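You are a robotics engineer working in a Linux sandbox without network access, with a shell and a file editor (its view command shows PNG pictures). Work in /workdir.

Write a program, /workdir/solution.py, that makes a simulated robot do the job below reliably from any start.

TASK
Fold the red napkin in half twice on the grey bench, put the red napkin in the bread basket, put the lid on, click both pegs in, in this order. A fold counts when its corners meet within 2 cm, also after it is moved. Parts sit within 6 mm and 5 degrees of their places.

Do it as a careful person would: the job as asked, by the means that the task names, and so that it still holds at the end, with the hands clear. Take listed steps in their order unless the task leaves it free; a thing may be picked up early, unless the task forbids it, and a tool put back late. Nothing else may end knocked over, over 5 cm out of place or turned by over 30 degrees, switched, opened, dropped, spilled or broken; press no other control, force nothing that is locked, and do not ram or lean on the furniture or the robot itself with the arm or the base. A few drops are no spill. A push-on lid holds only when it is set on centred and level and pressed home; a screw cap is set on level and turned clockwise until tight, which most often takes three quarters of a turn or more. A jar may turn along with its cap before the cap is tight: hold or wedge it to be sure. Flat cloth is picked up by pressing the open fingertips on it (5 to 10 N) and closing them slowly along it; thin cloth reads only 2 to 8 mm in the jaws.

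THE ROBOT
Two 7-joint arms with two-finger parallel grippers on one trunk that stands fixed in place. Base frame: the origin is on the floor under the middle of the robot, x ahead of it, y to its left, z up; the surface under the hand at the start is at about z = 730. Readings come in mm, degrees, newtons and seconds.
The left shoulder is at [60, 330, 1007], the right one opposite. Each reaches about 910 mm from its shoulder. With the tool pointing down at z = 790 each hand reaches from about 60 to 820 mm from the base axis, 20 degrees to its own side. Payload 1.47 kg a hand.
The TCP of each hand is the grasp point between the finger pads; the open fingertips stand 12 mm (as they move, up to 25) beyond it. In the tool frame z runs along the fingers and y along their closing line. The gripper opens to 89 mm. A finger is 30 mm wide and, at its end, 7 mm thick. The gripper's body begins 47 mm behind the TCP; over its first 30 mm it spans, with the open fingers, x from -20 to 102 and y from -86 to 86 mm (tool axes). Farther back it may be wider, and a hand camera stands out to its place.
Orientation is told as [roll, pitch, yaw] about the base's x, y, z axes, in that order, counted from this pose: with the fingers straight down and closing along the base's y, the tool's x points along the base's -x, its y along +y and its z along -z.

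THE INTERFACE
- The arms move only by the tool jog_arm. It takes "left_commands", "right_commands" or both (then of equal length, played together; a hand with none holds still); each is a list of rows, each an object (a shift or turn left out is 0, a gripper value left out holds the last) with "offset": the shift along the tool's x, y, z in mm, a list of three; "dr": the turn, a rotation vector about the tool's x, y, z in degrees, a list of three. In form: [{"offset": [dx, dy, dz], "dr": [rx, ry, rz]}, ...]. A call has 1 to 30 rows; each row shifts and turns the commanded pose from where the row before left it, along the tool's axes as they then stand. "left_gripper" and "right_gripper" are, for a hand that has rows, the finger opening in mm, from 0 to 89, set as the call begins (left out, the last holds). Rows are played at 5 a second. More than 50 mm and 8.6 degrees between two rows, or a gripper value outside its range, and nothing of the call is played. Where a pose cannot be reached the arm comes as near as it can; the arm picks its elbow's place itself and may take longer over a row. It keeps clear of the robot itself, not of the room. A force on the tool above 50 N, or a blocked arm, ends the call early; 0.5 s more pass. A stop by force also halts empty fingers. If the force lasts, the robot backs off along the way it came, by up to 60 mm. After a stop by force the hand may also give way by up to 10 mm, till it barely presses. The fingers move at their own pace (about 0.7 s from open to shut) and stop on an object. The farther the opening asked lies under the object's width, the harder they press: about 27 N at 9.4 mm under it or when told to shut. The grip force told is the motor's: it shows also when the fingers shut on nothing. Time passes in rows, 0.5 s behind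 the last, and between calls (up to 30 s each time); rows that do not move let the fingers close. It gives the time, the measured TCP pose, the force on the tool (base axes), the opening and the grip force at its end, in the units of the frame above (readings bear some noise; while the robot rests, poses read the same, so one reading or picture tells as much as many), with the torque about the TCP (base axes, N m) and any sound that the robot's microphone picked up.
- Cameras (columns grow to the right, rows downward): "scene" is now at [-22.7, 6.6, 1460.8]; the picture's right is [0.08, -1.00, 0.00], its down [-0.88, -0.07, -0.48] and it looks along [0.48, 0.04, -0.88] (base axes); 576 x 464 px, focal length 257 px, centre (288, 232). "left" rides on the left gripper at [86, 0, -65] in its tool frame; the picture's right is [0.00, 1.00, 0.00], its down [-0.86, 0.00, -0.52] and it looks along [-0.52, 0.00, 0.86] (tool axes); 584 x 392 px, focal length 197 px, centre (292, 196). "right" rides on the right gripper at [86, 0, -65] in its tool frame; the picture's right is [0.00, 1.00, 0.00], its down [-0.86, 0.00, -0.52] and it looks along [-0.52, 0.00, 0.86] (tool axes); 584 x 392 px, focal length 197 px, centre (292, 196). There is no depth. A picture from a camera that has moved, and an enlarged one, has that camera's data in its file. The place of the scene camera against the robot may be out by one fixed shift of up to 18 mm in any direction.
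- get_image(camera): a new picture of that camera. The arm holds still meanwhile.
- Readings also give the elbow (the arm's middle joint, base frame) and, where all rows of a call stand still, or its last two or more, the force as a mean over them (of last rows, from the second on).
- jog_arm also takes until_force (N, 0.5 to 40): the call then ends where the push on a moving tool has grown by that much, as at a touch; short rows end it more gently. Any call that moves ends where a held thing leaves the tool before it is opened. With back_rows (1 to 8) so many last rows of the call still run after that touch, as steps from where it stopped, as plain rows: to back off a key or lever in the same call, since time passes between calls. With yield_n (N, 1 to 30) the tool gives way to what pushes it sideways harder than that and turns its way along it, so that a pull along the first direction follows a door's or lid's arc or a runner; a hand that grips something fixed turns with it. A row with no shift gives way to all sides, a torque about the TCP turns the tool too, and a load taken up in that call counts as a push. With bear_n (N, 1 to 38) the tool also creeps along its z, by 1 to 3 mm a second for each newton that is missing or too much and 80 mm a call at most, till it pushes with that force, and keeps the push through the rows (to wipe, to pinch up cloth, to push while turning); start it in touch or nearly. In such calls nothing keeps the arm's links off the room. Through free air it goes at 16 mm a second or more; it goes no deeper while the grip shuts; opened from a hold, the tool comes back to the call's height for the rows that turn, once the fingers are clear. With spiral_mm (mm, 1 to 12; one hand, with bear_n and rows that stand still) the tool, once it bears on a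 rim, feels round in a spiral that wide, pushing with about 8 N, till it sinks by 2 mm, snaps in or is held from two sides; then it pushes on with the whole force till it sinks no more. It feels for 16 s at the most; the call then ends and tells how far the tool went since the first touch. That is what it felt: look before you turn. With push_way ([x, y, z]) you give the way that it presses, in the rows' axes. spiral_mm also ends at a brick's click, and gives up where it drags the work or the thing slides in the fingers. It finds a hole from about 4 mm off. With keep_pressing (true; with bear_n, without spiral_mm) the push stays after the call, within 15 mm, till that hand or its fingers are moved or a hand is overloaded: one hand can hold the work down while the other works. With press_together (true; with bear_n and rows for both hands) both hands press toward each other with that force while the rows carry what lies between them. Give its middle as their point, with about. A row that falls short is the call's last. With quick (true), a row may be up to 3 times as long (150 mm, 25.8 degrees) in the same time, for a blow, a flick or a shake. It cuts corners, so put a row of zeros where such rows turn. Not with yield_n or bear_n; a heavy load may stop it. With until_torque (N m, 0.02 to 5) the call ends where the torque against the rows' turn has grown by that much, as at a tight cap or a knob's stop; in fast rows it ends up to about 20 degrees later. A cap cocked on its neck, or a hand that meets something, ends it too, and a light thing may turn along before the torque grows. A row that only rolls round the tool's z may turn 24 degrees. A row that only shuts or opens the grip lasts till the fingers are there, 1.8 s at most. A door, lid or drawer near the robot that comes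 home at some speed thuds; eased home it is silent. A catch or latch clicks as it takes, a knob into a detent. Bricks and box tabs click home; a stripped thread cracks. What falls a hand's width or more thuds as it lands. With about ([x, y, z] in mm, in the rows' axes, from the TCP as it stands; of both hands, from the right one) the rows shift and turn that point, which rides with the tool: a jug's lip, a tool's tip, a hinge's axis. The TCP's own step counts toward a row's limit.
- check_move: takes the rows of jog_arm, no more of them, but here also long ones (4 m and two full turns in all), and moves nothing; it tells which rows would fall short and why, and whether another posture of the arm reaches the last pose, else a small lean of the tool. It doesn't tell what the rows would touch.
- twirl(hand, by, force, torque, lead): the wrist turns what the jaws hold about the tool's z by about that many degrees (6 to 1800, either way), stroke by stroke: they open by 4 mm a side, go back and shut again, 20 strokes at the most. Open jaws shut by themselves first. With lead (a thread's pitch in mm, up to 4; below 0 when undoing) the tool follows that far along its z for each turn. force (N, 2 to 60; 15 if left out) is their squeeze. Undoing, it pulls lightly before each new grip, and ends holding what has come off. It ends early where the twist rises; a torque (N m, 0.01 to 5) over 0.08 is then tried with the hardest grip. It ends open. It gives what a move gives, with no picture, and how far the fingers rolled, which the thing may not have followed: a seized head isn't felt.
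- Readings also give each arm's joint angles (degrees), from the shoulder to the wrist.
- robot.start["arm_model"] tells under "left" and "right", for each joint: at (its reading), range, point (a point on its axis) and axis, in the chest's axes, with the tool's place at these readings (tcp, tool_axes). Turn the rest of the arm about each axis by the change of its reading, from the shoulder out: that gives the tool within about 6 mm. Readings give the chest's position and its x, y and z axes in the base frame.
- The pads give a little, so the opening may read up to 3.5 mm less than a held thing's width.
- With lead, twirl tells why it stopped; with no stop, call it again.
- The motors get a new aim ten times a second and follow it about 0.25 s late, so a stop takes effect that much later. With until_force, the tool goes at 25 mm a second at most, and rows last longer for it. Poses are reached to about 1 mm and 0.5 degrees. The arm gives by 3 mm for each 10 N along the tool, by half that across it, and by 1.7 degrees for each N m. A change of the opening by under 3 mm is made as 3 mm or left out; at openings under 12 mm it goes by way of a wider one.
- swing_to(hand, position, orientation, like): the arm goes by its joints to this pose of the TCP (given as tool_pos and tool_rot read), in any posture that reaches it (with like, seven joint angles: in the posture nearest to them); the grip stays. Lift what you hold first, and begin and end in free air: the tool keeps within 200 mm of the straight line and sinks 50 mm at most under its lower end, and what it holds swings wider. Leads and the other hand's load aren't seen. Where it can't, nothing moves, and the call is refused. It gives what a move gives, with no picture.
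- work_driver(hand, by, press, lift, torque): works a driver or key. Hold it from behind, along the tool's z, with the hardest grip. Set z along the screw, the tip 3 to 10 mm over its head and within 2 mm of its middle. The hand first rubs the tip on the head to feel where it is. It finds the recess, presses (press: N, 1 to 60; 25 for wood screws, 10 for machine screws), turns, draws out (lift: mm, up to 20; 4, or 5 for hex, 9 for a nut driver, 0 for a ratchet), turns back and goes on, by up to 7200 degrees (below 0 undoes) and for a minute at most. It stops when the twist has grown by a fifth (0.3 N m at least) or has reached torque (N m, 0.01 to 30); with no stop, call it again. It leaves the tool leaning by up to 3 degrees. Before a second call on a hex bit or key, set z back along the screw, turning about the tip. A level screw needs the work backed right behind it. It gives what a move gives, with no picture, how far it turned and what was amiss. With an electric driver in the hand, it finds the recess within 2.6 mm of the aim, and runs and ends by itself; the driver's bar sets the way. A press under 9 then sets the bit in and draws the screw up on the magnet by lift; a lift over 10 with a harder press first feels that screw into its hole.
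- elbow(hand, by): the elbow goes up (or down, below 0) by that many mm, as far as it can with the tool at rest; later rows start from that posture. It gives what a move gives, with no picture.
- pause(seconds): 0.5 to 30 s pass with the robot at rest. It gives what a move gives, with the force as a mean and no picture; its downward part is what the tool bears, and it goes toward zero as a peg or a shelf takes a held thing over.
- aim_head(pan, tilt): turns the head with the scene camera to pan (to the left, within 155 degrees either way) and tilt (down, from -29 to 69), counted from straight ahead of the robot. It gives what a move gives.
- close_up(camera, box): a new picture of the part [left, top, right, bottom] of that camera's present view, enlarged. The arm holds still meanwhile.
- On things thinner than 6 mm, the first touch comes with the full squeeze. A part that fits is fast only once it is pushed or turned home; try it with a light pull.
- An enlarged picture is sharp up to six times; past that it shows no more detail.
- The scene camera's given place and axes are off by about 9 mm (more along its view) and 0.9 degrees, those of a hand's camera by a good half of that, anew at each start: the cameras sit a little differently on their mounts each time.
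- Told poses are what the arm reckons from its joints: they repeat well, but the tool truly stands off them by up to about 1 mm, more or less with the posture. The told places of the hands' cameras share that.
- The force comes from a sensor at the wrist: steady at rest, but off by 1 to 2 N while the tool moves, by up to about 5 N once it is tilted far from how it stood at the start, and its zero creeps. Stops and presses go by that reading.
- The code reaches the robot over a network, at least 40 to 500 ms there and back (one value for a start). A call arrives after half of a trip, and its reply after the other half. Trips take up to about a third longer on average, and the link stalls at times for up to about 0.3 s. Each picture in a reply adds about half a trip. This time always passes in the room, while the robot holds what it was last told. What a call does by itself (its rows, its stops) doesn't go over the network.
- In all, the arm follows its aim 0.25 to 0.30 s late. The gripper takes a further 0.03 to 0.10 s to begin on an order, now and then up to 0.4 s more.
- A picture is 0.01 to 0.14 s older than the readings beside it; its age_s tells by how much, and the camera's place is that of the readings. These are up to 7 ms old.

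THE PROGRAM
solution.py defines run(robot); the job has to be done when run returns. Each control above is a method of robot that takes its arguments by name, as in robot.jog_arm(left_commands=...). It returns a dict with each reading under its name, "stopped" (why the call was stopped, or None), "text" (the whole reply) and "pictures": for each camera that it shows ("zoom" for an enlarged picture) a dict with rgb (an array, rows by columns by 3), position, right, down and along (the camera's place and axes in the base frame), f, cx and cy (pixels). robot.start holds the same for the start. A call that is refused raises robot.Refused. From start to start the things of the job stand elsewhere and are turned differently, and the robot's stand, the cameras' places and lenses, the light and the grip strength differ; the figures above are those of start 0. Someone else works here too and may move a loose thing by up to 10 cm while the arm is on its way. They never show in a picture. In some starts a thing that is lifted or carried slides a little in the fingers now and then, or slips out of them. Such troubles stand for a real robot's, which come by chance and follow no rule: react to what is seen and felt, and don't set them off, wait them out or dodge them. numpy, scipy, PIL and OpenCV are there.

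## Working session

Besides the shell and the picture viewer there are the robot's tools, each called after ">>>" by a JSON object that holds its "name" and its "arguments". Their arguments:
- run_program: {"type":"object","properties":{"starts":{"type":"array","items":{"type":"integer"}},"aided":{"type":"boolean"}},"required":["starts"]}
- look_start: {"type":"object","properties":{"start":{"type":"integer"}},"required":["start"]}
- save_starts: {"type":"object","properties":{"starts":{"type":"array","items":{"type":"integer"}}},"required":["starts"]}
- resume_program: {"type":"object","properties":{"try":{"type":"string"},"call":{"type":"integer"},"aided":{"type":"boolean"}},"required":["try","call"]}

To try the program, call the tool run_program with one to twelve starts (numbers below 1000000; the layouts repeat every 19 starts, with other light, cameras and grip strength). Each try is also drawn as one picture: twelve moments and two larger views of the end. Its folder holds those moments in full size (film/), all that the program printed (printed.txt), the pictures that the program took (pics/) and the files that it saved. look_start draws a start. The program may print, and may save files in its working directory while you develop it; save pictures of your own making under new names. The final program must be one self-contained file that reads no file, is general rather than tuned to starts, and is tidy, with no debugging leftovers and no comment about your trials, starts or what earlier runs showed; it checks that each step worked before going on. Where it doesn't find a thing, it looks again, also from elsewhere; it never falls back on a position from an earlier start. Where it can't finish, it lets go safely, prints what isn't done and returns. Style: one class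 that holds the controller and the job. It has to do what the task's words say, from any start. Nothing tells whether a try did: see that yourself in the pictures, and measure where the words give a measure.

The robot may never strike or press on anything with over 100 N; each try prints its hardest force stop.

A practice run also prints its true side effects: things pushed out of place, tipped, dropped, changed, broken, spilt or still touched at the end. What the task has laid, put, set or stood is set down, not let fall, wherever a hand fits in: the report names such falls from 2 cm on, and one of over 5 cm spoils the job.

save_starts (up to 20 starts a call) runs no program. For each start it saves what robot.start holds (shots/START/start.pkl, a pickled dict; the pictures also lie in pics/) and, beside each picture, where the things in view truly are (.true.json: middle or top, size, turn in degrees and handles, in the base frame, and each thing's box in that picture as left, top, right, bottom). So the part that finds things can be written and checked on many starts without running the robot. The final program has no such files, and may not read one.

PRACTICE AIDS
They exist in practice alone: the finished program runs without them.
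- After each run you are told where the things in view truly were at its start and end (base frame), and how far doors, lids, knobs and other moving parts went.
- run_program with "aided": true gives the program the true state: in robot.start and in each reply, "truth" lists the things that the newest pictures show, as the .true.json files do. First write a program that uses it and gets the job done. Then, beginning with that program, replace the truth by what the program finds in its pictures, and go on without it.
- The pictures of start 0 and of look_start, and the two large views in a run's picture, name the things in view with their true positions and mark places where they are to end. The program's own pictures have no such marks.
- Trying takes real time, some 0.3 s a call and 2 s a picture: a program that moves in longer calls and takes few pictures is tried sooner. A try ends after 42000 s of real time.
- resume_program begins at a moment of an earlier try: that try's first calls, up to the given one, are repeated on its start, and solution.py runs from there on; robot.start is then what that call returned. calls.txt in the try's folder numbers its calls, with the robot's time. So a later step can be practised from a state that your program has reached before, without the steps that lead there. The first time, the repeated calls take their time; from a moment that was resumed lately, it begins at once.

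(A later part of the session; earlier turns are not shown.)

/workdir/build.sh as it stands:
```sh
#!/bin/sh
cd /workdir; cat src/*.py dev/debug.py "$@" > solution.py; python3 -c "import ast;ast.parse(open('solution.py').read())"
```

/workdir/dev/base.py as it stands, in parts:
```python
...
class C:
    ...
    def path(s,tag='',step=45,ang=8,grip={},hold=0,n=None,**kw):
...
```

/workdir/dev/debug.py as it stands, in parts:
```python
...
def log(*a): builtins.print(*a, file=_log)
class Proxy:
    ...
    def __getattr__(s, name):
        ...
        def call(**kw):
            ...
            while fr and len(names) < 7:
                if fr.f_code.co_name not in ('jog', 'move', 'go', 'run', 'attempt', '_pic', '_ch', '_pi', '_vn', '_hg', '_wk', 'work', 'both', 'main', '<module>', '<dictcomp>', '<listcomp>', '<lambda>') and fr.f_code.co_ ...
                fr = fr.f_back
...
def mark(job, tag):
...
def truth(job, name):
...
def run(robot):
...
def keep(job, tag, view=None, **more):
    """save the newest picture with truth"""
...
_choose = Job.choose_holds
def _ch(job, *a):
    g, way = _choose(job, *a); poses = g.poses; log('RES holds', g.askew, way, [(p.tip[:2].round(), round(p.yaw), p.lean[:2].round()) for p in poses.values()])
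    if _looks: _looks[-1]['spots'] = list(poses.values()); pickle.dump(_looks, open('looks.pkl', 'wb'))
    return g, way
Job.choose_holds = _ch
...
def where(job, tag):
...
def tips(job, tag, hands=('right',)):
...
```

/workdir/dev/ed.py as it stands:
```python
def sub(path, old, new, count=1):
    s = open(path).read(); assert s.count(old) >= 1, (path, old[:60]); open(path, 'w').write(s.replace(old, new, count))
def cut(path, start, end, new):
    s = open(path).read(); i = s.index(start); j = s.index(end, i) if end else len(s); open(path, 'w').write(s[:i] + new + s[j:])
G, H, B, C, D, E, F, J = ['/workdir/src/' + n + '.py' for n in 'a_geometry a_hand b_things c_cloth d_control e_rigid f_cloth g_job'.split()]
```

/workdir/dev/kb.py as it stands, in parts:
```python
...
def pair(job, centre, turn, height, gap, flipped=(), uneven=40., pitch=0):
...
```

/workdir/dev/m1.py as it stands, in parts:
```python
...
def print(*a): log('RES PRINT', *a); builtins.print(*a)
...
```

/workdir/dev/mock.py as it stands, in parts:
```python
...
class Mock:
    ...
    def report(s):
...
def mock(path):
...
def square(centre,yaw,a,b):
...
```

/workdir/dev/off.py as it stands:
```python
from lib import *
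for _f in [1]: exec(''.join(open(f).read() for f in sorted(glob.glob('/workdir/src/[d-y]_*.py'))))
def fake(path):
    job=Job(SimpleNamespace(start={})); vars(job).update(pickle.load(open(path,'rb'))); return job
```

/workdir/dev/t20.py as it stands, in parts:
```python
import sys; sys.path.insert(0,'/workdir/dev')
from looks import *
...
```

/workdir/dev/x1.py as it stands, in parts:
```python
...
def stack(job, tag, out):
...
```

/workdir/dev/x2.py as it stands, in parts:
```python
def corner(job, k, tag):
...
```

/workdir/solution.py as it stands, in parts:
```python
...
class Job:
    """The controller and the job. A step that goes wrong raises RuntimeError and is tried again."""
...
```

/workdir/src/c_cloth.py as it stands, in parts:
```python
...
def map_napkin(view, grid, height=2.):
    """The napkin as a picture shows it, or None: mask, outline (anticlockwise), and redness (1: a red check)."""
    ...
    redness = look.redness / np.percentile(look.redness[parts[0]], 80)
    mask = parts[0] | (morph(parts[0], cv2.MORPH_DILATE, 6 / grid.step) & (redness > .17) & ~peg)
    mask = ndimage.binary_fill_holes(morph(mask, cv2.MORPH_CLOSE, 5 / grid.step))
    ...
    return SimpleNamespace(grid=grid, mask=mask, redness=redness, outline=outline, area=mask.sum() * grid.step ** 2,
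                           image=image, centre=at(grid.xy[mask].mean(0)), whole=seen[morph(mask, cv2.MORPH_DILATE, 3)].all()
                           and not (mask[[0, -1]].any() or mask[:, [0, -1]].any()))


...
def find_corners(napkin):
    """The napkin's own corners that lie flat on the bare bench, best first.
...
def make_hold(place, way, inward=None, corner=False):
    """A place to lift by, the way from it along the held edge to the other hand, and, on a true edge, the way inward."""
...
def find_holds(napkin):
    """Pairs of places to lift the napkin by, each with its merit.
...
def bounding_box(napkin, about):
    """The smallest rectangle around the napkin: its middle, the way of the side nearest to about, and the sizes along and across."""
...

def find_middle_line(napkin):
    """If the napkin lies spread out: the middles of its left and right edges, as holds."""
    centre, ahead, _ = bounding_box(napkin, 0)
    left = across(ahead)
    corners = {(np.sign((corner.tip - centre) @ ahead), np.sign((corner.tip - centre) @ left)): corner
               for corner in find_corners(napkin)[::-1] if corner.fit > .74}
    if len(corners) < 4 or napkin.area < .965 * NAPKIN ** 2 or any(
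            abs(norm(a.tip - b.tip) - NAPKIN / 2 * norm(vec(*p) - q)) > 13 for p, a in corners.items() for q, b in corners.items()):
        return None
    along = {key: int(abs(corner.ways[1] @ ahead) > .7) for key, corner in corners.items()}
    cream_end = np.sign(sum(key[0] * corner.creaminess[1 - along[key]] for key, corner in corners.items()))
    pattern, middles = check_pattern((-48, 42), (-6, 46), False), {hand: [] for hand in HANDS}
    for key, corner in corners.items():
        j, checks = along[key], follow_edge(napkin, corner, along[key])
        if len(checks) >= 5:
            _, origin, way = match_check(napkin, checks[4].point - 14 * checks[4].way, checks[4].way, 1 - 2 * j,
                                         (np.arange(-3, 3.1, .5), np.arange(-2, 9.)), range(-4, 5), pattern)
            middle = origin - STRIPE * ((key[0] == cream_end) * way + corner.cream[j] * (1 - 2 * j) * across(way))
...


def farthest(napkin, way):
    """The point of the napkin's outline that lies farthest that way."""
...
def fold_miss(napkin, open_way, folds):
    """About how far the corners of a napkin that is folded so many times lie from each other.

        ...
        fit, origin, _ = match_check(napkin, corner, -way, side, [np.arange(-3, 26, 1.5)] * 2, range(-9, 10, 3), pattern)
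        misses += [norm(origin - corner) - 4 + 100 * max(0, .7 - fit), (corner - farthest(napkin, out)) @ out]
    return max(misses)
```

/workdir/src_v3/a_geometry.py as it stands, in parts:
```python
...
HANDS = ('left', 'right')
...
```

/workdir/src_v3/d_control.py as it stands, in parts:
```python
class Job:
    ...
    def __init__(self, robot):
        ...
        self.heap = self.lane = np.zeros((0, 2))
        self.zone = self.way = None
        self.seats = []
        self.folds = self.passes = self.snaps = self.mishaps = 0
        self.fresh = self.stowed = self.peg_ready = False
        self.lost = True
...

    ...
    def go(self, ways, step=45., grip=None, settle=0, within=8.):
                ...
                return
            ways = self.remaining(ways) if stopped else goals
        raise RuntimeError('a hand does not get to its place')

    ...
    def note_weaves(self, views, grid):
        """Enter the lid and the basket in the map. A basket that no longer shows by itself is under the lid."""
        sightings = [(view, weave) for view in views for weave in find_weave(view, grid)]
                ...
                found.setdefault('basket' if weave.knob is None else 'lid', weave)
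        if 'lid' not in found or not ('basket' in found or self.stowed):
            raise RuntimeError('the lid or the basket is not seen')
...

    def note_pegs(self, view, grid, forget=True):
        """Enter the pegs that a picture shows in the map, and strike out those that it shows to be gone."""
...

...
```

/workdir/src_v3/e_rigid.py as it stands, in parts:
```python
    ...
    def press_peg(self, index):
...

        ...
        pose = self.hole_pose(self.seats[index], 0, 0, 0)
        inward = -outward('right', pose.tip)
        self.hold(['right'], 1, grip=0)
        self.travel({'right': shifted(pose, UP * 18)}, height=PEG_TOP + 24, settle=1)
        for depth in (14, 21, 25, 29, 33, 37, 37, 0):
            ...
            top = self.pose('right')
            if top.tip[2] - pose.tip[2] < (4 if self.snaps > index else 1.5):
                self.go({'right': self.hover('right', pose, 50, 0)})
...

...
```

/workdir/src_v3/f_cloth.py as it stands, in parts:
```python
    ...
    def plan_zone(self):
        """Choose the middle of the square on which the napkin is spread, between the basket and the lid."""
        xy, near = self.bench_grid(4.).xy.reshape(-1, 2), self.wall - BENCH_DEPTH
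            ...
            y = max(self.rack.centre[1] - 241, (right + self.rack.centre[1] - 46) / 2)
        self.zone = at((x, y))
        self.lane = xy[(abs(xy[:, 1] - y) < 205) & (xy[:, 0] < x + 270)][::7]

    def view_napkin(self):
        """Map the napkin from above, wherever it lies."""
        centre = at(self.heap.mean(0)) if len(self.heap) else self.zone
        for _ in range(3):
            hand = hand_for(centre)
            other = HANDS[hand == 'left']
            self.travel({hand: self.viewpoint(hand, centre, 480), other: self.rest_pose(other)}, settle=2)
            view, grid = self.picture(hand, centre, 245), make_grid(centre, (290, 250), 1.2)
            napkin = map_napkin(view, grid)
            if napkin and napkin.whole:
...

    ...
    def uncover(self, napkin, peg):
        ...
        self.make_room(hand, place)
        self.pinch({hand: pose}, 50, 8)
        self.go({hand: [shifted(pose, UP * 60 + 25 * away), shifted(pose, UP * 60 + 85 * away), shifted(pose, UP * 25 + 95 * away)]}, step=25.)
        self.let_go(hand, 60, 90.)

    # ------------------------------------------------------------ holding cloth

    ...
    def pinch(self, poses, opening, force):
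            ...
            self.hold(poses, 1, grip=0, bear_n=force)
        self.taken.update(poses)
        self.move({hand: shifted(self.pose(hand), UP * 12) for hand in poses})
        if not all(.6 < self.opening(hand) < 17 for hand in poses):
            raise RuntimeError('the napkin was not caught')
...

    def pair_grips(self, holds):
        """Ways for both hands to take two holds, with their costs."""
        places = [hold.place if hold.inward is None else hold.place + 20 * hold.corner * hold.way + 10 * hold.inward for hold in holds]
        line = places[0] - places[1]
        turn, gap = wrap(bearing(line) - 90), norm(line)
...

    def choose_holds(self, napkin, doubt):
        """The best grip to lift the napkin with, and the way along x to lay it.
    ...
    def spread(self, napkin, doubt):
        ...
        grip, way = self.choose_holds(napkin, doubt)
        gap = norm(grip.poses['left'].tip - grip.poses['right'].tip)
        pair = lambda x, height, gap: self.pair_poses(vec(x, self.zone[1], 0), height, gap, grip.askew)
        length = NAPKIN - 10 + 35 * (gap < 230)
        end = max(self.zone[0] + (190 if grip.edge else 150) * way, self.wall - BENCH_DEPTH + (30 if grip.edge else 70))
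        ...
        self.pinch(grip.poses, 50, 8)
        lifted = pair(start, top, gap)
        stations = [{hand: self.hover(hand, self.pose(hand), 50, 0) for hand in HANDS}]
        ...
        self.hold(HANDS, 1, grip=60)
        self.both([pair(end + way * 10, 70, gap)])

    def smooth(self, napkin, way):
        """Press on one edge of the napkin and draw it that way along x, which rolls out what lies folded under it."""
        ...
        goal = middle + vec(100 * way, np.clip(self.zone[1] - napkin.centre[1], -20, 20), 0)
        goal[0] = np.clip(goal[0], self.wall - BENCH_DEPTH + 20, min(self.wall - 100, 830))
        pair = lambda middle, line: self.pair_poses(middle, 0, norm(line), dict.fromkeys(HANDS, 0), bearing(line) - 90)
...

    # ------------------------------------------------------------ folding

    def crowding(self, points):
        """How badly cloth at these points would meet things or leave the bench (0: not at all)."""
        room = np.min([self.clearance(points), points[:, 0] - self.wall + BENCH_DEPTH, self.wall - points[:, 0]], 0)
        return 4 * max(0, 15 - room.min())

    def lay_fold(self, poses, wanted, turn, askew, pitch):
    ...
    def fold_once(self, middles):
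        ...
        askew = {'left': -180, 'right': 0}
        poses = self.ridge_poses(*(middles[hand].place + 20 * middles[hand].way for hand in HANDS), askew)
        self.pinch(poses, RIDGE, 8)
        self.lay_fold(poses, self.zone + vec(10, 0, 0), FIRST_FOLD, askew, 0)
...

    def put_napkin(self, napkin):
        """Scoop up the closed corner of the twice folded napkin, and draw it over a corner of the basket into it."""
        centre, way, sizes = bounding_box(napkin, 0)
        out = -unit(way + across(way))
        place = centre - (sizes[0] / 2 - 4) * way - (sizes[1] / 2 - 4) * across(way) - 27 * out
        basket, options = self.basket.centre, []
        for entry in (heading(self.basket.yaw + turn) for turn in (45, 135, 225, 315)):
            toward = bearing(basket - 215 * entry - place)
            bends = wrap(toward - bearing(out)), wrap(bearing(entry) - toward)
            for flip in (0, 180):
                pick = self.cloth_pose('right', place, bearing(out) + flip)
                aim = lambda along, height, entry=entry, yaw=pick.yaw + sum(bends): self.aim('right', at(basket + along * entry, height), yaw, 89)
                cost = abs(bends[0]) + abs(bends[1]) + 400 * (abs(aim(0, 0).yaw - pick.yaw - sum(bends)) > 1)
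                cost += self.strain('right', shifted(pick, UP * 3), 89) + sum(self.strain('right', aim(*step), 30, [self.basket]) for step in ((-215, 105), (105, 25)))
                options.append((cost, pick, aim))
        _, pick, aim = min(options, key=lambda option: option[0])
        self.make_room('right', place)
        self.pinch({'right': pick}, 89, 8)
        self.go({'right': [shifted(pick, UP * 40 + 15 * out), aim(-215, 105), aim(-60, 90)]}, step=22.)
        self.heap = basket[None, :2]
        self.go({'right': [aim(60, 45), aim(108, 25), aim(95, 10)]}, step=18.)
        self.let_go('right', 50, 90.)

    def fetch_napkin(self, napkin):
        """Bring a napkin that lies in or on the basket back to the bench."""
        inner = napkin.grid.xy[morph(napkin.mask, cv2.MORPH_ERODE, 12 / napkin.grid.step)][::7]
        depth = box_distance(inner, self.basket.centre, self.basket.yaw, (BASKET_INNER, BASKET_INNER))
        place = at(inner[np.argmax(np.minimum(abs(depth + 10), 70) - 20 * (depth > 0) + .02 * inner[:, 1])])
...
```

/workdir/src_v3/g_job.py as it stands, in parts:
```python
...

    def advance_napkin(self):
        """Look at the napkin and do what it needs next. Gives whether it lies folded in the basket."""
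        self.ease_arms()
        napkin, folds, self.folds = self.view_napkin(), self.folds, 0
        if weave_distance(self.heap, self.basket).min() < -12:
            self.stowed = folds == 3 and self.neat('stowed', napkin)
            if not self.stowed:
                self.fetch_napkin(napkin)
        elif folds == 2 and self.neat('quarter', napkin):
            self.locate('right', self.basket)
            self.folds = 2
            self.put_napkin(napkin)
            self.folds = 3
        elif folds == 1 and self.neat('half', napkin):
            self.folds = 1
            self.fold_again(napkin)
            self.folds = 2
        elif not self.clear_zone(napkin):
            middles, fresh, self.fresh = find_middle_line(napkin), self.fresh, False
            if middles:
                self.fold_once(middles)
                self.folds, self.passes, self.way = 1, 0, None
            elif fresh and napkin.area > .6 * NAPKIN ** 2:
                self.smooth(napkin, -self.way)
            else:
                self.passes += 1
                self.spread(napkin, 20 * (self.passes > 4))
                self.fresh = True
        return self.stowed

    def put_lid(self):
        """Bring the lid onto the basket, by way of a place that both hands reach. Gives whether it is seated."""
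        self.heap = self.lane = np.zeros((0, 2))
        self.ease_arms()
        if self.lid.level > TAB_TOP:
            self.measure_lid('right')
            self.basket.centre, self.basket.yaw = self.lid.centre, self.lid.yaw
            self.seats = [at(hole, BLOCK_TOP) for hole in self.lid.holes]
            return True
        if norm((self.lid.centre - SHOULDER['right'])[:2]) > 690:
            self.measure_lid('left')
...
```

View /workdir/view/m.png

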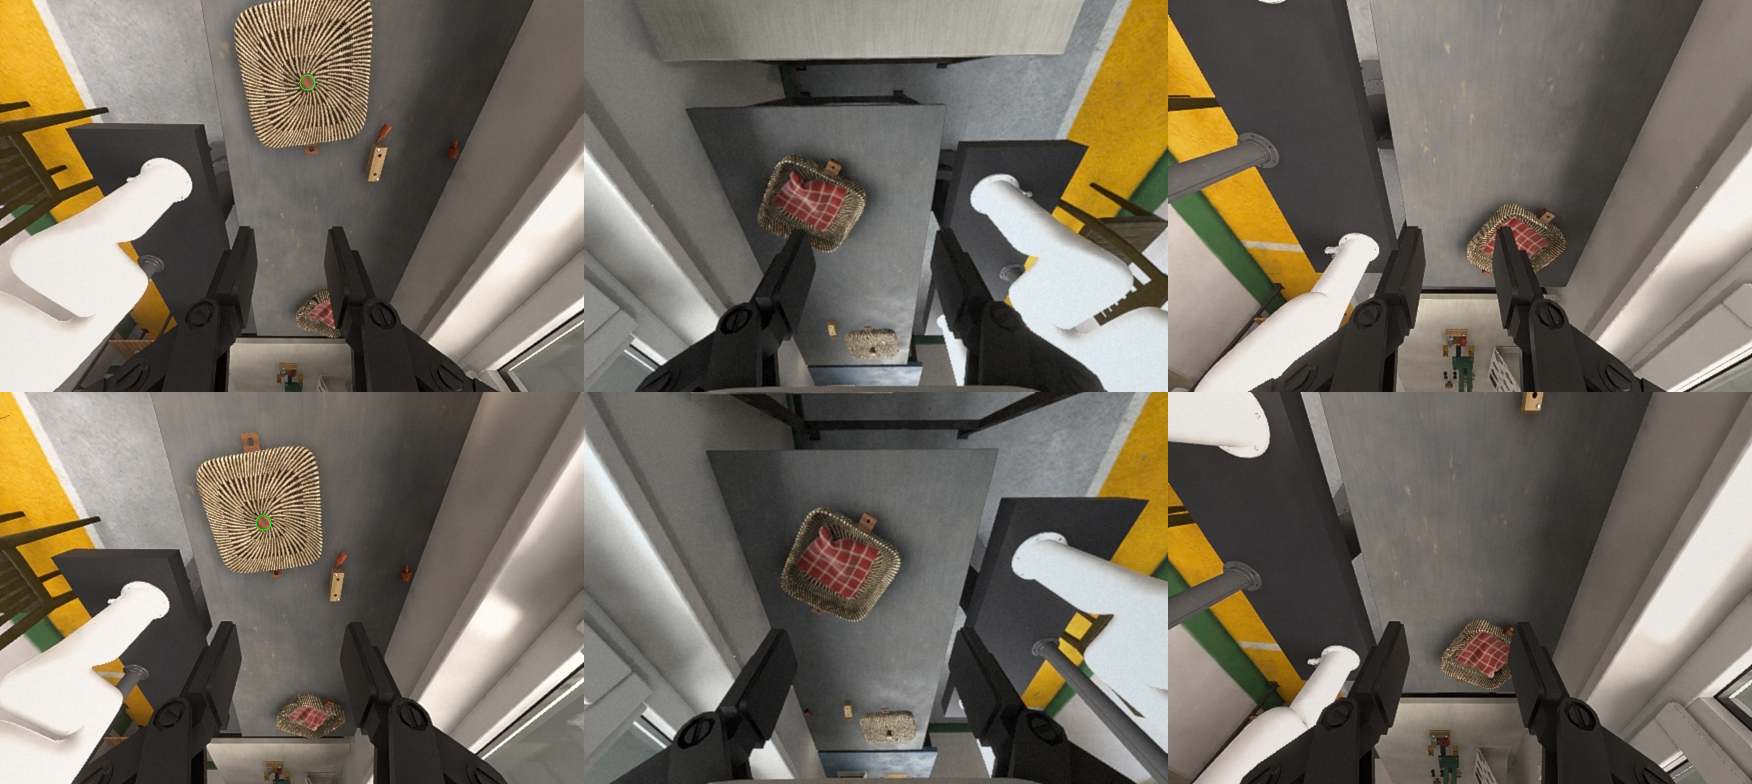

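```bash
cd /workdir; cat > /tmp/e1.py <<'EOF'
import sys; sys.path.insert(0,'/workdir/dev')
from ed import *
# --- vision
sub(C,"(redness > .17) & ~peg)","(redness > .17) & (look.hue < .42) & ~peg)")
cut(C,"def find_middle_line(napkin):","    along = {key",'''def find_middle_line(napkin):
    """If the napkin lies spread out: the middles of two opposite edges, as holds.

    The corners with one cream edge are limp. The line runs so that none of them ends at the bottom of the stack.
    """
    centre, ahead, _ = bounding_box(napkin, 0)
    found = [corner for corner in find_corners(napkin)[::-1] if corner.fit > .74]
    quarter = lambda corner: (np.sign((corner.tip - centre) @ ahead), np.sign((corner.tip - centre) @ across(ahead)))
    if abs(bearing(ahead)) > 25:
        return None
    if sum(np.prod(quarter(corner)) * np.prod(corner.creaminess) for corner in found) < 0:
        ahead = across(ahead)
    corners = {quarter(corner): corner for corner in found}
    if len(corners) < 4 or napkin.area < .965 * NAPKIN ** 2 or any(
            abs(norm(a.tip - b.tip) - NAPKIN / 2 * norm(vec(*p) - q)) > 13 for p, a in corners.items() for q, b in corners.items()):
        return None
''')
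sub(C,"(corner - farthest(napkin, out)) @ out]","(corner - farthest(napkin, out)) @ out - 3]")
# --- control
sub(D,"""        self.zone = self.way = None
        self.seats = []
        self.folds = self.passes = self.snaps = self.mishaps = 0
""","""        self.zone = self.entry = self.way = None
        self.seats = []
        self.folds = self.passes = self.area = self.redone = self.flips = self.snaps = self.mishaps = 0
""")
sub(D,"""            ways = self.remaining(ways) if stopped else goals
""","""            if any(hand in self.taken and self.opening(hand) < .6 for hand in goals):
                raise RuntimeError('something slipped out of a hand')
            ways = self.remaining(ways) if stopped else goals
""")
cut(D,"        if 'lid' not in found or not","    def note_pegs",'''        if 'lid' not in found or not ('basket' in found or self.basket):
            raise RuntimeError('the lid or the basket is not seen')
        if 'basket' in found:
            self.basket = SimpleNamespace(**vars(found['basket']), half=123., level=BLOCK_TOP, hole=BASKET_HOLE, holes=[])
        covered = norm(found['lid'].centre - self.basket.centre) < 150
        self.lid = SimpleNamespace(**vars(found['lid']), half=129., level=TAB_TOP + BLOCK_TOP * covered, hole=LID_HOLE, holes=[])
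        if not covered:
            self.locate('right', self.basket)
            self.locate(hand_for(self.lid.centre), self.lid)

''')
sub(D,'''"""Enter the lid and the basket in the map. A basket that no longer shows by itself is under the lid."""''','''"""Enter the lid and the basket in the map."""''')
# --- pegs
sub(E,"""        inward = -outward('right', pose.tip)
""","""        inward, seated = -outward('right', pose.tip), skimming(pose, 0, 0).tip[2]
""")
sub(E,"if top.tip[2] - pose.tip[2] < (4 if","if top.tip[2] - seated < (4 if")
sub(E,"""shifted(pose, UP * 18)}, height=PEG_TOP + 24""","""skimming(pose, 0, 18)}, height=PEG_TOP + 28""")
# --- cloth
cut(F,"        self.zone = at((x, y))","    def view_napkin",'''        self.zone = at((x, y))
        entries = [heading(self.basket.yaw + turn) for turn in (0, 90, 180, 270)]
        approach = lambda entry: np.array([self.basket.centre - u * entry + v * across(entry)
                                           for u in range(190, 370, 15) for v in range(-90, 91, 15)])
        self.entry = min(entries, key=lambda entry: norm(approach(entry).mean(0) - self.zone) + self.off_bench(approach(entry)))
        self.lane = np.vstack([xy[(abs(xy[:, 1] - y) < 205) & (xy[:, 0] < x + 270)][::7], approach(self.entry)[:, :2]])

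    def off_bench(self, points):
        """By how much points come too near to the bench's edge or to the wall."""
        return max(0, self.wall - BENCH_DEPTH + 15 - points[:, 0].min(), points[:, 0].max() - self.wall + 15)

''')
sub(F,'''        """Choose the middle of the square on which the napkin is spread, between the basket and the lid."""''','''        """Choose where the napkin is spread, between the basket and the lid, and the way in which it enters the basket."""''')
sub(F,"""        room = np.min([self.clearance(points), points[:, 0] - self.wall + BENCH_DEPTH, self.wall - points[:, 0]], 0)
        return 4 * max(0, 15 - room.min())
""","""        return 4 * max(15 - self.clearance(points).min(), self.off_bench(points))
""")
sub(F,"""        self.pinch({hand: pose}, 50, 8)
        self.go({hand: [shifted(pose, UP * 60 + 25 * away), shifted(pose, UP * 60 + 85 * away), shifted(pose, UP * 25 + 95 * away)]}, step=25.)
""","""        self.pinch({hand: pose}, 50, 8)
        pull = 95 * away
        pull[0] = max(pull[0], min(0, self.wall - BENCH_DEPTH + 150 - place[0]))
        self.go({hand: [shifted(pose, UP * height + share * pull) for height, share in ((60, .25), (60, .9), (25, 1))]}, step=25.)
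""")
cut(F,"    def pair_grips(self, holds):","        line = places[0]",'''    def pair_grips(self, holds, inset):
        """Ways for both hands to take two holds, so far inside the edge, with their costs."""
        places = [hold.place if hold.inward is None else hold.place + 20 * hold.corner * hold.way + inset * hold.inward for hold in holds]
''')
cut(F,"    def choose_holds","        gap = norm(grip.poses['left']",'''    def choose_holds(self, napkin, inset, side):
        """The best grip to lift the napkin with, if any, and the way along x to lay it with the same face down.

        Holds toward side are preferred, and an edge that led the last time is passed over. Chance helps after many passes.
        """
        choices, pairs = [], [(merit + .5 * ((a.place + b.place) / 2 - napkin.centre) @ side, (a, b)) for merit, (a, b) in find_holds(napkin)]
        for merit, holds in sorted(pairs, key=lambda pair: -pair[0])[:25]:
            merit += 20 * (self.passes > 4) * self.chance.random()
            for a, b in (holds, holds[::-1]):
                way = 1 if (napkin.centre - a.place) @ across(a.place - b.place) > 0 else -1
                again = way == self.way and unit(a.place - b.place)[1] > .8
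                choices += [(merit - cost - 25 * again, grip, way) for cost, grip in self.pair_grips((a, b), inset)]
        return max(choices, key=lambda choice: choice[0])[1:] if choices else (None, 0)

    def spread(self, napkin, side=(0, 0, 0), top_only=False, flip=False):
        """Lift the napkin with both hands, draw it taut and lay it out with a long drag.

        A pinch astride the edge takes all layers there; one that is set inside it takes only the top layer.
        """
        inset, opening = (26, 36) if top_only else (10, 50)
        grip, way = self.choose_holds(napkin, inset, side)
        self.passes += 1
        if grip is None:
            return self.fetch_napkin(napkin)
''')
cut(F,"        length = NAPKIN - 10 + 35","        lifted = pair(start",'''        length, far = NAPKIN - 10 + 35 * (gap < 230), min(790, self.wall - 110)
        near = self.wall - BENCH_DEPTH + (20 + inset if grip.edge and gap > 270 else 150)
        way = 1 if far - near < NAPKIN - 30 else -way if flip else way
        end = max(self.zone[0] + (190 if grip.edge else 150) * way, near)
        start, top = np.clip(end - way * (length + 70), 270, far), length + 20
        self.pinch(grip.poses, opening, 8)
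''')
sub(F,"""        self.both([pair(end + way * 10, 70, gap)])
""","""        self.both([pair(end + way * 10, 70, gap)])
        self.fresh = True
""")
sub(F,"goal[0] = np.clip(goal[0], self.wall - BENCH_DEPTH + 20, min(self.wall - 100, 830))","goal[0] = np.clip(goal[0], max(self.wall - BENCH_DEPTH + 20, 290), min(self.wall - 100, 830))")
sub(F,"""    # ------------------------------------------------------------ folding
""","""    def curl(self, napkin, out):
        \"\"\"How high the spread napkin's corner that points along out stands, judged by a second, slanting look.\"\"\"
        tip = farthest(napkin, out)
        over = tip - 210 * out
        hand = hand_for(over)
        yaw = min((bearing(out) + 90, bearing(out) - 90), key=lambda yaw: wrist_yaw(hand, over, yaw)[1])
        self.make_room(hand, over + vec(0, -SIDE[hand] * 100, 0))
        self.travel({hand: self.viewpoint(hand, over, 190, yaw, 20.)}, settle=2)
        view = self.picture(hand, tip, 80)
        slanted = map_napkin(view, make_grid(tip - 25 * out, 90, 1.2))
        if slanted is None:
            raise RuntimeError("the napkin's corner is not seen")
        slopes = [(tip - place) @ out / (place[2] - BENCH_Z) for place in (view.place, napkin.seen_from)]
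        return 2 + (farthest(slanted, out) - tip) @ out / (slopes[0] - slopes[1])

    # ------------------------------------------------------------ folding
""")
sub(C,"image=image, centre=at","image=image, seen_from=view.place, centre=at")
sub(F,"""        poses = self.ridge_poses(*(middles[hand].place + 20 * middles[hand].way for hand in HANDS), askew)
""","""        ahead = across(middles['left'].way)
        poses = self.ridge_poses(*(middles[hand].place + 20 * middles[hand].way + 1.5 * ahead for hand in HANDS), askew)
""")
sub(F,"""        self.taken.update(poses)
        self.lay_fold(poses, self.zone + vec(85""","""        self.taken.update(poses)
        self.hanging()
        self.lay_fold(poses, self.zone + vec(85""")
cut(F,"    def put_napkin","    def fetch_napkin",'''    def put_napkin(self, napkin):
        """Pinch up the closed edge of the twice folded napkin, and draw it over a side of the basket into it."""
        centre, way, sizes = bounding_box(napkin, 0)
        out, arm, basket = -across(way), sizes[1] / 2 - 17, self.basket.centre
        self.entry = entry = heading(bearing(self.entry) + wrap(self.basket.yaw - bearing(self.entry), 90))
        place, turn = centre + arm * out, wrap(bearing(entry) - bearing(out))
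        yaw = min((bearing(out) + 90, bearing(out) - 90),
                  key=lambda yaw: max(wrist_yaw('right', place, yaw)[1], wrist_yaw('right', basket, yaw + turn)[1]))
        pick, ready = self.cloth_pose('right', place, yaw), basket - (200 + arm) * entry
        stations = [make_pose(at(centre + share * (ready - centre) + arm * heading(bearing(out) + share * turn), 20), pick.yaw + share * turn)
                    for share in np.linspace(0, 1, 7)]
        stations += [make_pose(at(basket + along * entry, height), pick.yaw + turn, lean * entry) for along, height, lean in
                     ((-185, 85, 0), (-110, 95, 0), (-40, 75, 0), (30, 50, 5), (78, 25, 10), (66, 10, 10))]
        self.make_room('right', place)
        self.pinch({'right': pick}, 46, 8)
        self.heap = basket[None, :2]
        self.go({'right': stations}, step=22.)
        self.let_go('right', 40, 90.)

    def stowed_miss(self):
        """About how far the corners of the napkin in the basket lie from each other."""
        centre = at(self.basket.centre, 10)
        napkin = map_napkin(self.look('right', centre, 170, 400), make_grid(centre, 190, 1.2), 10.)
        inside = napkin and box_distance(napkin.outline, centre, self.basket.yaw, (BASKET_INNER, BASKET_INNER)).max() < 8
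        return fold_miss(napkin, across(self.entry), 2) if inside else np.inf

''')
cut(J,"    def advance_napkin","    def put_lid",'''    def advance_napkin(self):
        """Look at the napkin and do what it needs next. Gives whether it lies folded in the basket."""
        self.ease_arms()
        napkin, folds, self.folds = self.view_napkin(), self.folds, 0
        limit = min(17 + self.redone, 21)
        if weave_distance(self.heap, self.basket).min() < -12:
            self.stowed = folds >= 2 and self.stowed_miss() < limit + 2
            if not self.stowed:
                self.redone += 1
                self.fetch_napkin(napkin)
        elif not folds:
            self.prepare_napkin(napkin)
        elif fold_miss(napkin, heading(FIRST_FOLD * (folds == 1)), min(folds, 2)) > limit:
            self.redone += 1
            self.spread(napkin, heading(FIRST_FOLD if folds == 1 else 45), top_only=True)
        elif folds == 1:
            self.folds = 1
            self.fold_again(napkin)
            self.folds = 2
        else:
            self.folds = 2
            self.locate('right', self.basket)
            self.put_napkin(napkin)
        return self.stowed

    def prepare_napkin(self, napkin):
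        """Take one step toward a napkin that lies flat on a clear bench, and fold it once when it does."""
        if self.clear_zone(napkin):
            return
        middles, fresh, self.fresh = find_middle_line(napkin), self.fresh, False
        before, self.area = self.area, napkin.area / NAPKIN ** 2
        if middles:
            top = unit(middles['left'].way + across(middles['left'].way))
            if self.curl(napkin, top) < 11 + 2 * self.flips:
                self.fold_once(middles)
                self.folds, self.passes, self.area, self.way = 1, 0, .5, None
            else:
                self.flips += 1
                self.spread(napkin, top, flip=True)
        elif fresh and self.area > .6:
            self.smooth(napkin, -self.way)
        else:
            self.spread(napkin, top_only=self.area < min(.7, before + .06))

''')
EOF
python3 /tmp/e1.py; python3 dev/t20.py 089 096 | cut -c1-70 | grep -v "089.*stowed"
```

```text
089 20 half    err  6 miss   15 box 174 351 fill 0.978  | fit 0.96 (7,
089 20 quarter err 13 miss    8 box 177 176 fill 0.968  | fit 0.98 (6,
089 21 half    err 17 miss    9 box 174 346 fill 0.970  | fit 0.91 (3,
089 21 half    err  8 miss    9 box 176 347 fill 0.965  | fit 0.97 (10
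089 21 quarter err 76 miss  inf box 186 203 fill 0.880  | fit 0.51 (0,
089 22 half    err 19 miss   12 box 178 347 fill 0.958  | fit 0.97 (4,
089 22 half    err 18 miss   13 box 175 350 fill 0.971  | fit 0.98 (3,
089 22 half    err 19 miss   12 box 174 350 fill 0.976  | fit 0.98 (1,
089 23 half    err  7 miss    7 box 174 344 fill 0.981  | fit 0.95 (1,
089 23 quarter err 32 miss    7 box 177 175 fill 0.973  | fit 0.96 (4,
089 24 half    err  6 miss    7 box 175 345 fill 0.973  | fit 0.97 (10
089 24 quarter err 11 miss    6 box 176 175 fill 0.971  | fit 0.96 (4,
089 24 half    err  6 miss    9 box 174 348 fill 0.977  | fit 0.98 (7,
089 24 quarter err 13 miss   11 box 177 176 fill 0.956  | fit 0.97 (13
089 25 half    err 22 miss    8 box 176 347 fill 0.968  | fit 0.98 (10
089 25 half    err 24 miss   24 box 175 356 fill 0.955  | fit 0.96 (11
089 26 half    err  7 miss    7 box 174 347 fill 0.975  | fit 0.96 (3,
089 26 quarter err 17 miss    5 box 174 176 fill 0.976  | fit 0.96 (2,
089 27 half    err 12 miss    9 box 177 345 fill 0.966  | fit 0.89 (10
089 27 half    err 46 miss  inf box 185 158 fill 0.800  | fit 0.19 (6,
089 28 half    err 17 miss   20 box 175 354 fill 0.947  | fit 0.98 (8,
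089 28 half    err 13 miss    5 box 172 343 fill 0.972  | fit 0.95 (1,
089 28 quarter err 28 miss    7 box 176 173 fill 0.967  | fit 0.96 (4,
089 29 half    err  7 miss    8 box 175 347 fill 0.975  | fit 0.98 (10
089 29 quarter err 12 miss    8 box 177 175 fill 0.965  | fit 0.96 (7,
089 30 half    err  9 miss   13 box 176 349 fill 0.964  | fit 0.96 (6,
089 30 quarter err 13 miss   10 box 175 178 fill 0.967  | fit 0.97 (4,
096 24 stowed  err 11 miss   17 box 181 177 fill 0.957  | fit 0.97 (9,
```

```bash
cd /workdir; cat > dev/t14.py <<'EOF'
import sys; sys.path.insert(0,'/workdir/dev')
import os
from mock import *
for d in sorted(glob.glob('runs/058_*'))+sorted(glob.glob('runs/049_start3[2-7]'))+['runs/089_start31']:
    st=d.split('start')[-1]; f=sorted(glob.glob(d+'/state_*.pkl'),key=os.path.getmtime)[-1]
    job=mock(f); job.taken={}; job.plan_zone(); z=job.zone; print(st,'near',round(job.wall-600),'zone',z[:2].round(),'b',job.basket.centre[:2].round(),'entry',round(bearing(job.entry)),'ready',(job.basket.centre-270*job.entry)[:2].round())
    for a in (0,90,105,-15):
        A=heading(a); out=unit(A-across(A)); over=z+30*out; hand=hand_for(over)
        yaw = min((bearing(out) + 90, bearing(out) - 90), key=lambda yaw: wrist_yaw(hand, over, yaw)[1]); p=job.viewpoint(hand, over, 190, yaw, 20.); job.travel({hand:p}); r=job.robot.report(); job.rest(*HANDS)
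        cam=p.tip+p.axes@CAMERA_PLACE; dd=(z+240*out-cam)@(p.axes@CAMERA_AXES)
        if r or abs(dd[0]/dd[2])>1.3 or p.tip[2]<790: print('   curl',a,r,dd[:2]/dd[2],p.tip[2]-730)
        job.fold_once({h:make_hold(z+SIDE[h]*170*across(A),-SIDE[h]*across(A)) for h in HANDS}); g=job.heap[0]; r=job.robot.report(); job.rest(*HANDS)
        if r: print('   f1',a,g-z[:2],r)
    job.robot.report(); job.fold_again(square(at(g),60,177,349)); g=job.heap[0]; r=job.robot.report(); job.rest(*HANDS)
    if r: print('   f2',g-z[:2],r)
    job.robot.report(); job.robot.but=[job.basket]; job.put_napkin(square(at(g),0,177,177)); r=job.robot.report(); job.rest(*HANDS)
    print('   put from',g.round(),r)
EOF
python3 dev/t14.py
```

```text
20 near 223 zone [482.   0.] b [ 464. -423.] entry -80 ready [ 420. -157.]
   put from [566.   0.] {}
21 near 273 zone [506.  -2.] b [ 602. -344.] entry -64 ready [ 483. -101.]
   put from [592.  -2.] {}
22 near 173 zone [456. -26.] b [ 458. -446.] entry -136 ready [ 651. -257.]
   put from [542. -26.] {}
23 near 273 zone [506.  65.] b [ 598. -229.] entry -92 ready [605.  41.]
   f1 0 [-10.  40.] {'hit': (-4, [508.0, -85.0, 786.0], 90, [0.0, 0.0])}
   f1 90 [-10.  40.] {'over': (4, [657.0, 67.0, 830.0], 180, [2.0, 1.0])}
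   f1 -15 [-10.  40.] {'hit': (0, [469.0, -80.0, 730.0], 75, [0.0, 0.0])}
   put from [592.  65.] {}
24 near 321 zone [530.  -7.] b [ 653. -404.] entry -41 ready [ 450. -227.]
   f1 105 [10.  0.] {'over': (6, [675.0, 33.0, 830.0], 195, [1.0, 1.0])}
   put from [616.  -7.] {}
25 near 175 zone [458.  75.] b [ 448. -278.] entry -127 ready [612. -63.]
   put from [542.  75.] {}
26 near 223 zone [482.  47.] b [ 571. -301.] entry -31 ready [ 340. -161.]
   put from [566.  47.] {}
27 near 421 zone [606. -55.] b [ 653. -430.] entry -115 ready [ 768. -186.]
   f1 90 [ 30. -20.] {'over': (5, [756.0, -54.0, 830.0], 180, [8.0, 2.0])}
   f1 105 [ 30. -20.] {'over': (3, [751.0, -15.0, 830.0], 195, [10.0, 5.0])}
   put from [651. -35.] {}
28 near 173 zone [456. 143.] b [ 380. -209.] entry -99 ready [420.  58.]
   f1 90 [-10. -40.] {'over': (6, [606.0, 144.0, 830.0], 180, [2.0, 2.0])}
   f1 105 [-10. -40.] {'over': (4, [601.0, 183.0, 830.0], 195, [7.0, 4.0])}
   f2 [85.  0.] {'cramp': (20, [446.0, 207.0, 755.0], 270, [28.0, -14.0]), 'roll': (167, [413.0, 45.0, 825.0], 60, [7.0, 12.0])}
   put from [542. 143.] {}
29 near 223 zone [482.   0.] b [ 584. -372.] entry -115 ready [ 697. -127.]
   put from [566.   0.] {}
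30 near 321 zone [530.  -8.] b [ 631. -362.] entry -87 ready [619. -92.]
   f1 105 [10. 20.] {'over': (6, [675.0, 32.0, 830.0], 195, [1.0, 1.0])}
   put from [616.  -8.] {}
31 near 223 zone [482.  50.] b [ 549. -293.] entry -45 ready [ 357. -104.]
   put from [566.  50.] {}
32 near 173 zone [456.  52.] b [ 409. -264.] entry -86 ready [391.   6.]
   put from [542.  52.] {}
33 near 175 zone [458. -65.] b [ 366. -413.] entry -73 ready [ 286. -155.]
   put from [542. -65.] {'cramp': (35, [307.0, -222.0, 750.0], 197, [0.0, 0.0])}
34 near 271 zone [506. -25.] b [ 622. -371.] entry -64 ready [ 504. -129.]
   put from [590. -25.] {}
35 near 273 zone [506.   2.] b [ 500. -342.] entry -100 ready [549. -76.]
   put from [592.   2.] {}
36 near 175 zone [458.   0.] b [ 364. -409.] entry -81 ready [ 320. -143.]
   put from [542.   0.] {}
37 near 271 zone [506. -14.] b [ 506. -442.] entry -88 ready [ 497. -172.]
   put from [590. -14.] {}Traceback (most recent call last):
  File "/workdir/dev/t14.py", line 5, in <module>
    st=d.split('start')[-1]; f=sorted(glob.glob(d+'/state_*.pkl'),key=os.path.getmtime)[-1]
                               ~~~~~~~~~~~~~~~~~~~~~~~~~~~~~~~~~~~~~~~~~~~~~~~~~~~~~~~~^^^^
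IndexError: list index out of range
```

```bash
cd /workdir; cat > /tmp/e2.py <<'EOF'
import sys; sys.path.insert(0,'/workdir/dev')
from ed import *
cut(F,"        stations = [make_pose(at(centre + share * (ready","        self.make_room('right', place)\n        self.pinch({'right': pick}, 46",'''        path = [(at(centre + share * (ready - centre) + arm * heading(bearing(out) + share * turn), 20), share * turn, 0)
                for share in np.linspace(0, 1, 7)]
        path += [(at(basket + along * entry, height), turn, lean) for along, height, lean in
                 ((-185, 85, 0), (-110, 95, 0), (-40, 75, 0), (30, 50, 5), (78, 25, 10), (66, 10, 10))]
        stations = [make_pose(tip, pick.yaw + turned, self.cloth_pose('right', tip, yaw + turned, [lean * entry], 40.).lean)
                    for tip, turned, lean in path]
''')
EOF
python3 /tmp/e2.py; sed -i "s/+\['runs\/089_start31'\]//" dev/t14.py; python3 dev/t14.py | grep put
cat > dev/m2.py <<'EOF'
T0 = time.time()
def print(*a): log('RES PRINT', *a); builtins.print(*a)
class Enough(Exception): pass
JOB = None
def true_err(folds):
    t = truth(JOB, 'red napkin')
    if not t: return -1
    D = spatial.distance.squareform(spatial.distance.pdist(np.array(t[0]['own_corners'])))
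    return np.sort(D, 1)[:, 1].max() if folds == 1 else D.max()
_fold_miss = fold_miss
def fold_miss(napkin, way, folds):
    m = _fold_miss(napkin, way, folds); kind = 'stowed' if getattr(JOB, '_in', 0) else ('half', 'quarter')[folds - 1]
    keep(JOB, kind, basket=JOB.basket, way=way); JOB.folds = folds; mark(JOB, kind + str(JOB.robot.n)); JOB.folds = 0
    log('RES ===', kind, 'true', int(true_err(folds)), 'seen', round(min(m, 99))); return m
_stowed = Job.stowed_miss
def _sm(job):
    job._in = 1
    try: return _stowed(job)
    finally: job._in = 0
Job.stowed_miss = _sm
_curl = Job.curl
def _cu(job, nap, out):
    t = truth(job, 'red napkin'); mark(job, 'flat%d' % job.robot.n); h = _curl(job, nap, out); keep(job, 'curl', out=out)
    if t:
        Q = np.array(t[0]['own_corners']); k = int(np.argmax(Q @ out)); log('RES === curl', 'c%d' % k, 'true', Q[k, 2] - 730, 'seen', round(h), 'dir', round(bearing(out)))
    return h
Job.curl = _cu
_view_napkin = Job.view_napkin
def _vn(job):
    if time.time() - T0 > LIMIT * 60 and job.folds == 0: raise Enough()
    nap = _view_napkin(job); keep(job, 'p%d' % job.passes + 's' * (not job.fresh) if not job.folds else 'f%d' % job.folds); return nap
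Job.view_napkin = _vn
_spread = Job.spread
def _sp(job, nap, *a, **k):
    if k.get('top_only') or k.get('flip'): log('RES', 'TOP' if k.get('top_only') else 'FLIP')
    return _spread(job, nap, *a, **k)
Job.spread = _sp
_hanging = Job.hanging
def _hg(job):
    import sys
    if sys._getframe(1).f_code.co_name == 'fold_again': tips(job, 'ridge', ['left'])
    else: where(job, 'hanging')
    _hanging(job)
Job.hanging = _hg
_work = Job.work
def _wk(job, *a):
    ok = _work(job, *a); mark(job, 'part%d' % job.robot.n); log('RES part', ok, 'min', round((time.time() - T0) / 60)); return ok
Job.work = _wk
LIMIT = 50
def main(job):
    global JOB
    JOB = job; job.run()
EOF
python3 - <<'EOF'
import sys; sys.path.insert(0,'/workdir/dev')
from ed import *
sub('dev/debug.py',"    g, way = _choose(job, *a); poses","    g, way = _choose(job, *a)\n    if g is None: log('RES NO HOLDS'); return g, way\n    poses")
sub('dev/debug.py',"not in ('jog', 'move'","not in ('_sm', '_cu', '_sp', 'jog', 'move'")
EOF
./build.sh dev/m2.py; python3 -m pyflakes solution.py 2>&1 | head
```

```text
   put from [566.   0.] {}
   put from [592.  -2.] {}
   put from [542. -26.] {}
   put from [592.  65.] {}
   put from [616.  -7.] {}
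   put from [542.  75.] {}
   put from [566.  47.] {}
   put from [651. -35.] {}
   put from [542. 143.] {}
   put from [566.   0.] {}
   put from [616.  -8.] {}
   put from [566.  50.] {}
   put from [542.  52.] {}
   put from [542. -65.] {}
   put from [590. -25.] {}
   put from [592.   2.] {}
   put from [542.   0.] {}
   put from [590. -14.] {}
python3.13: No module named pyflakes
```

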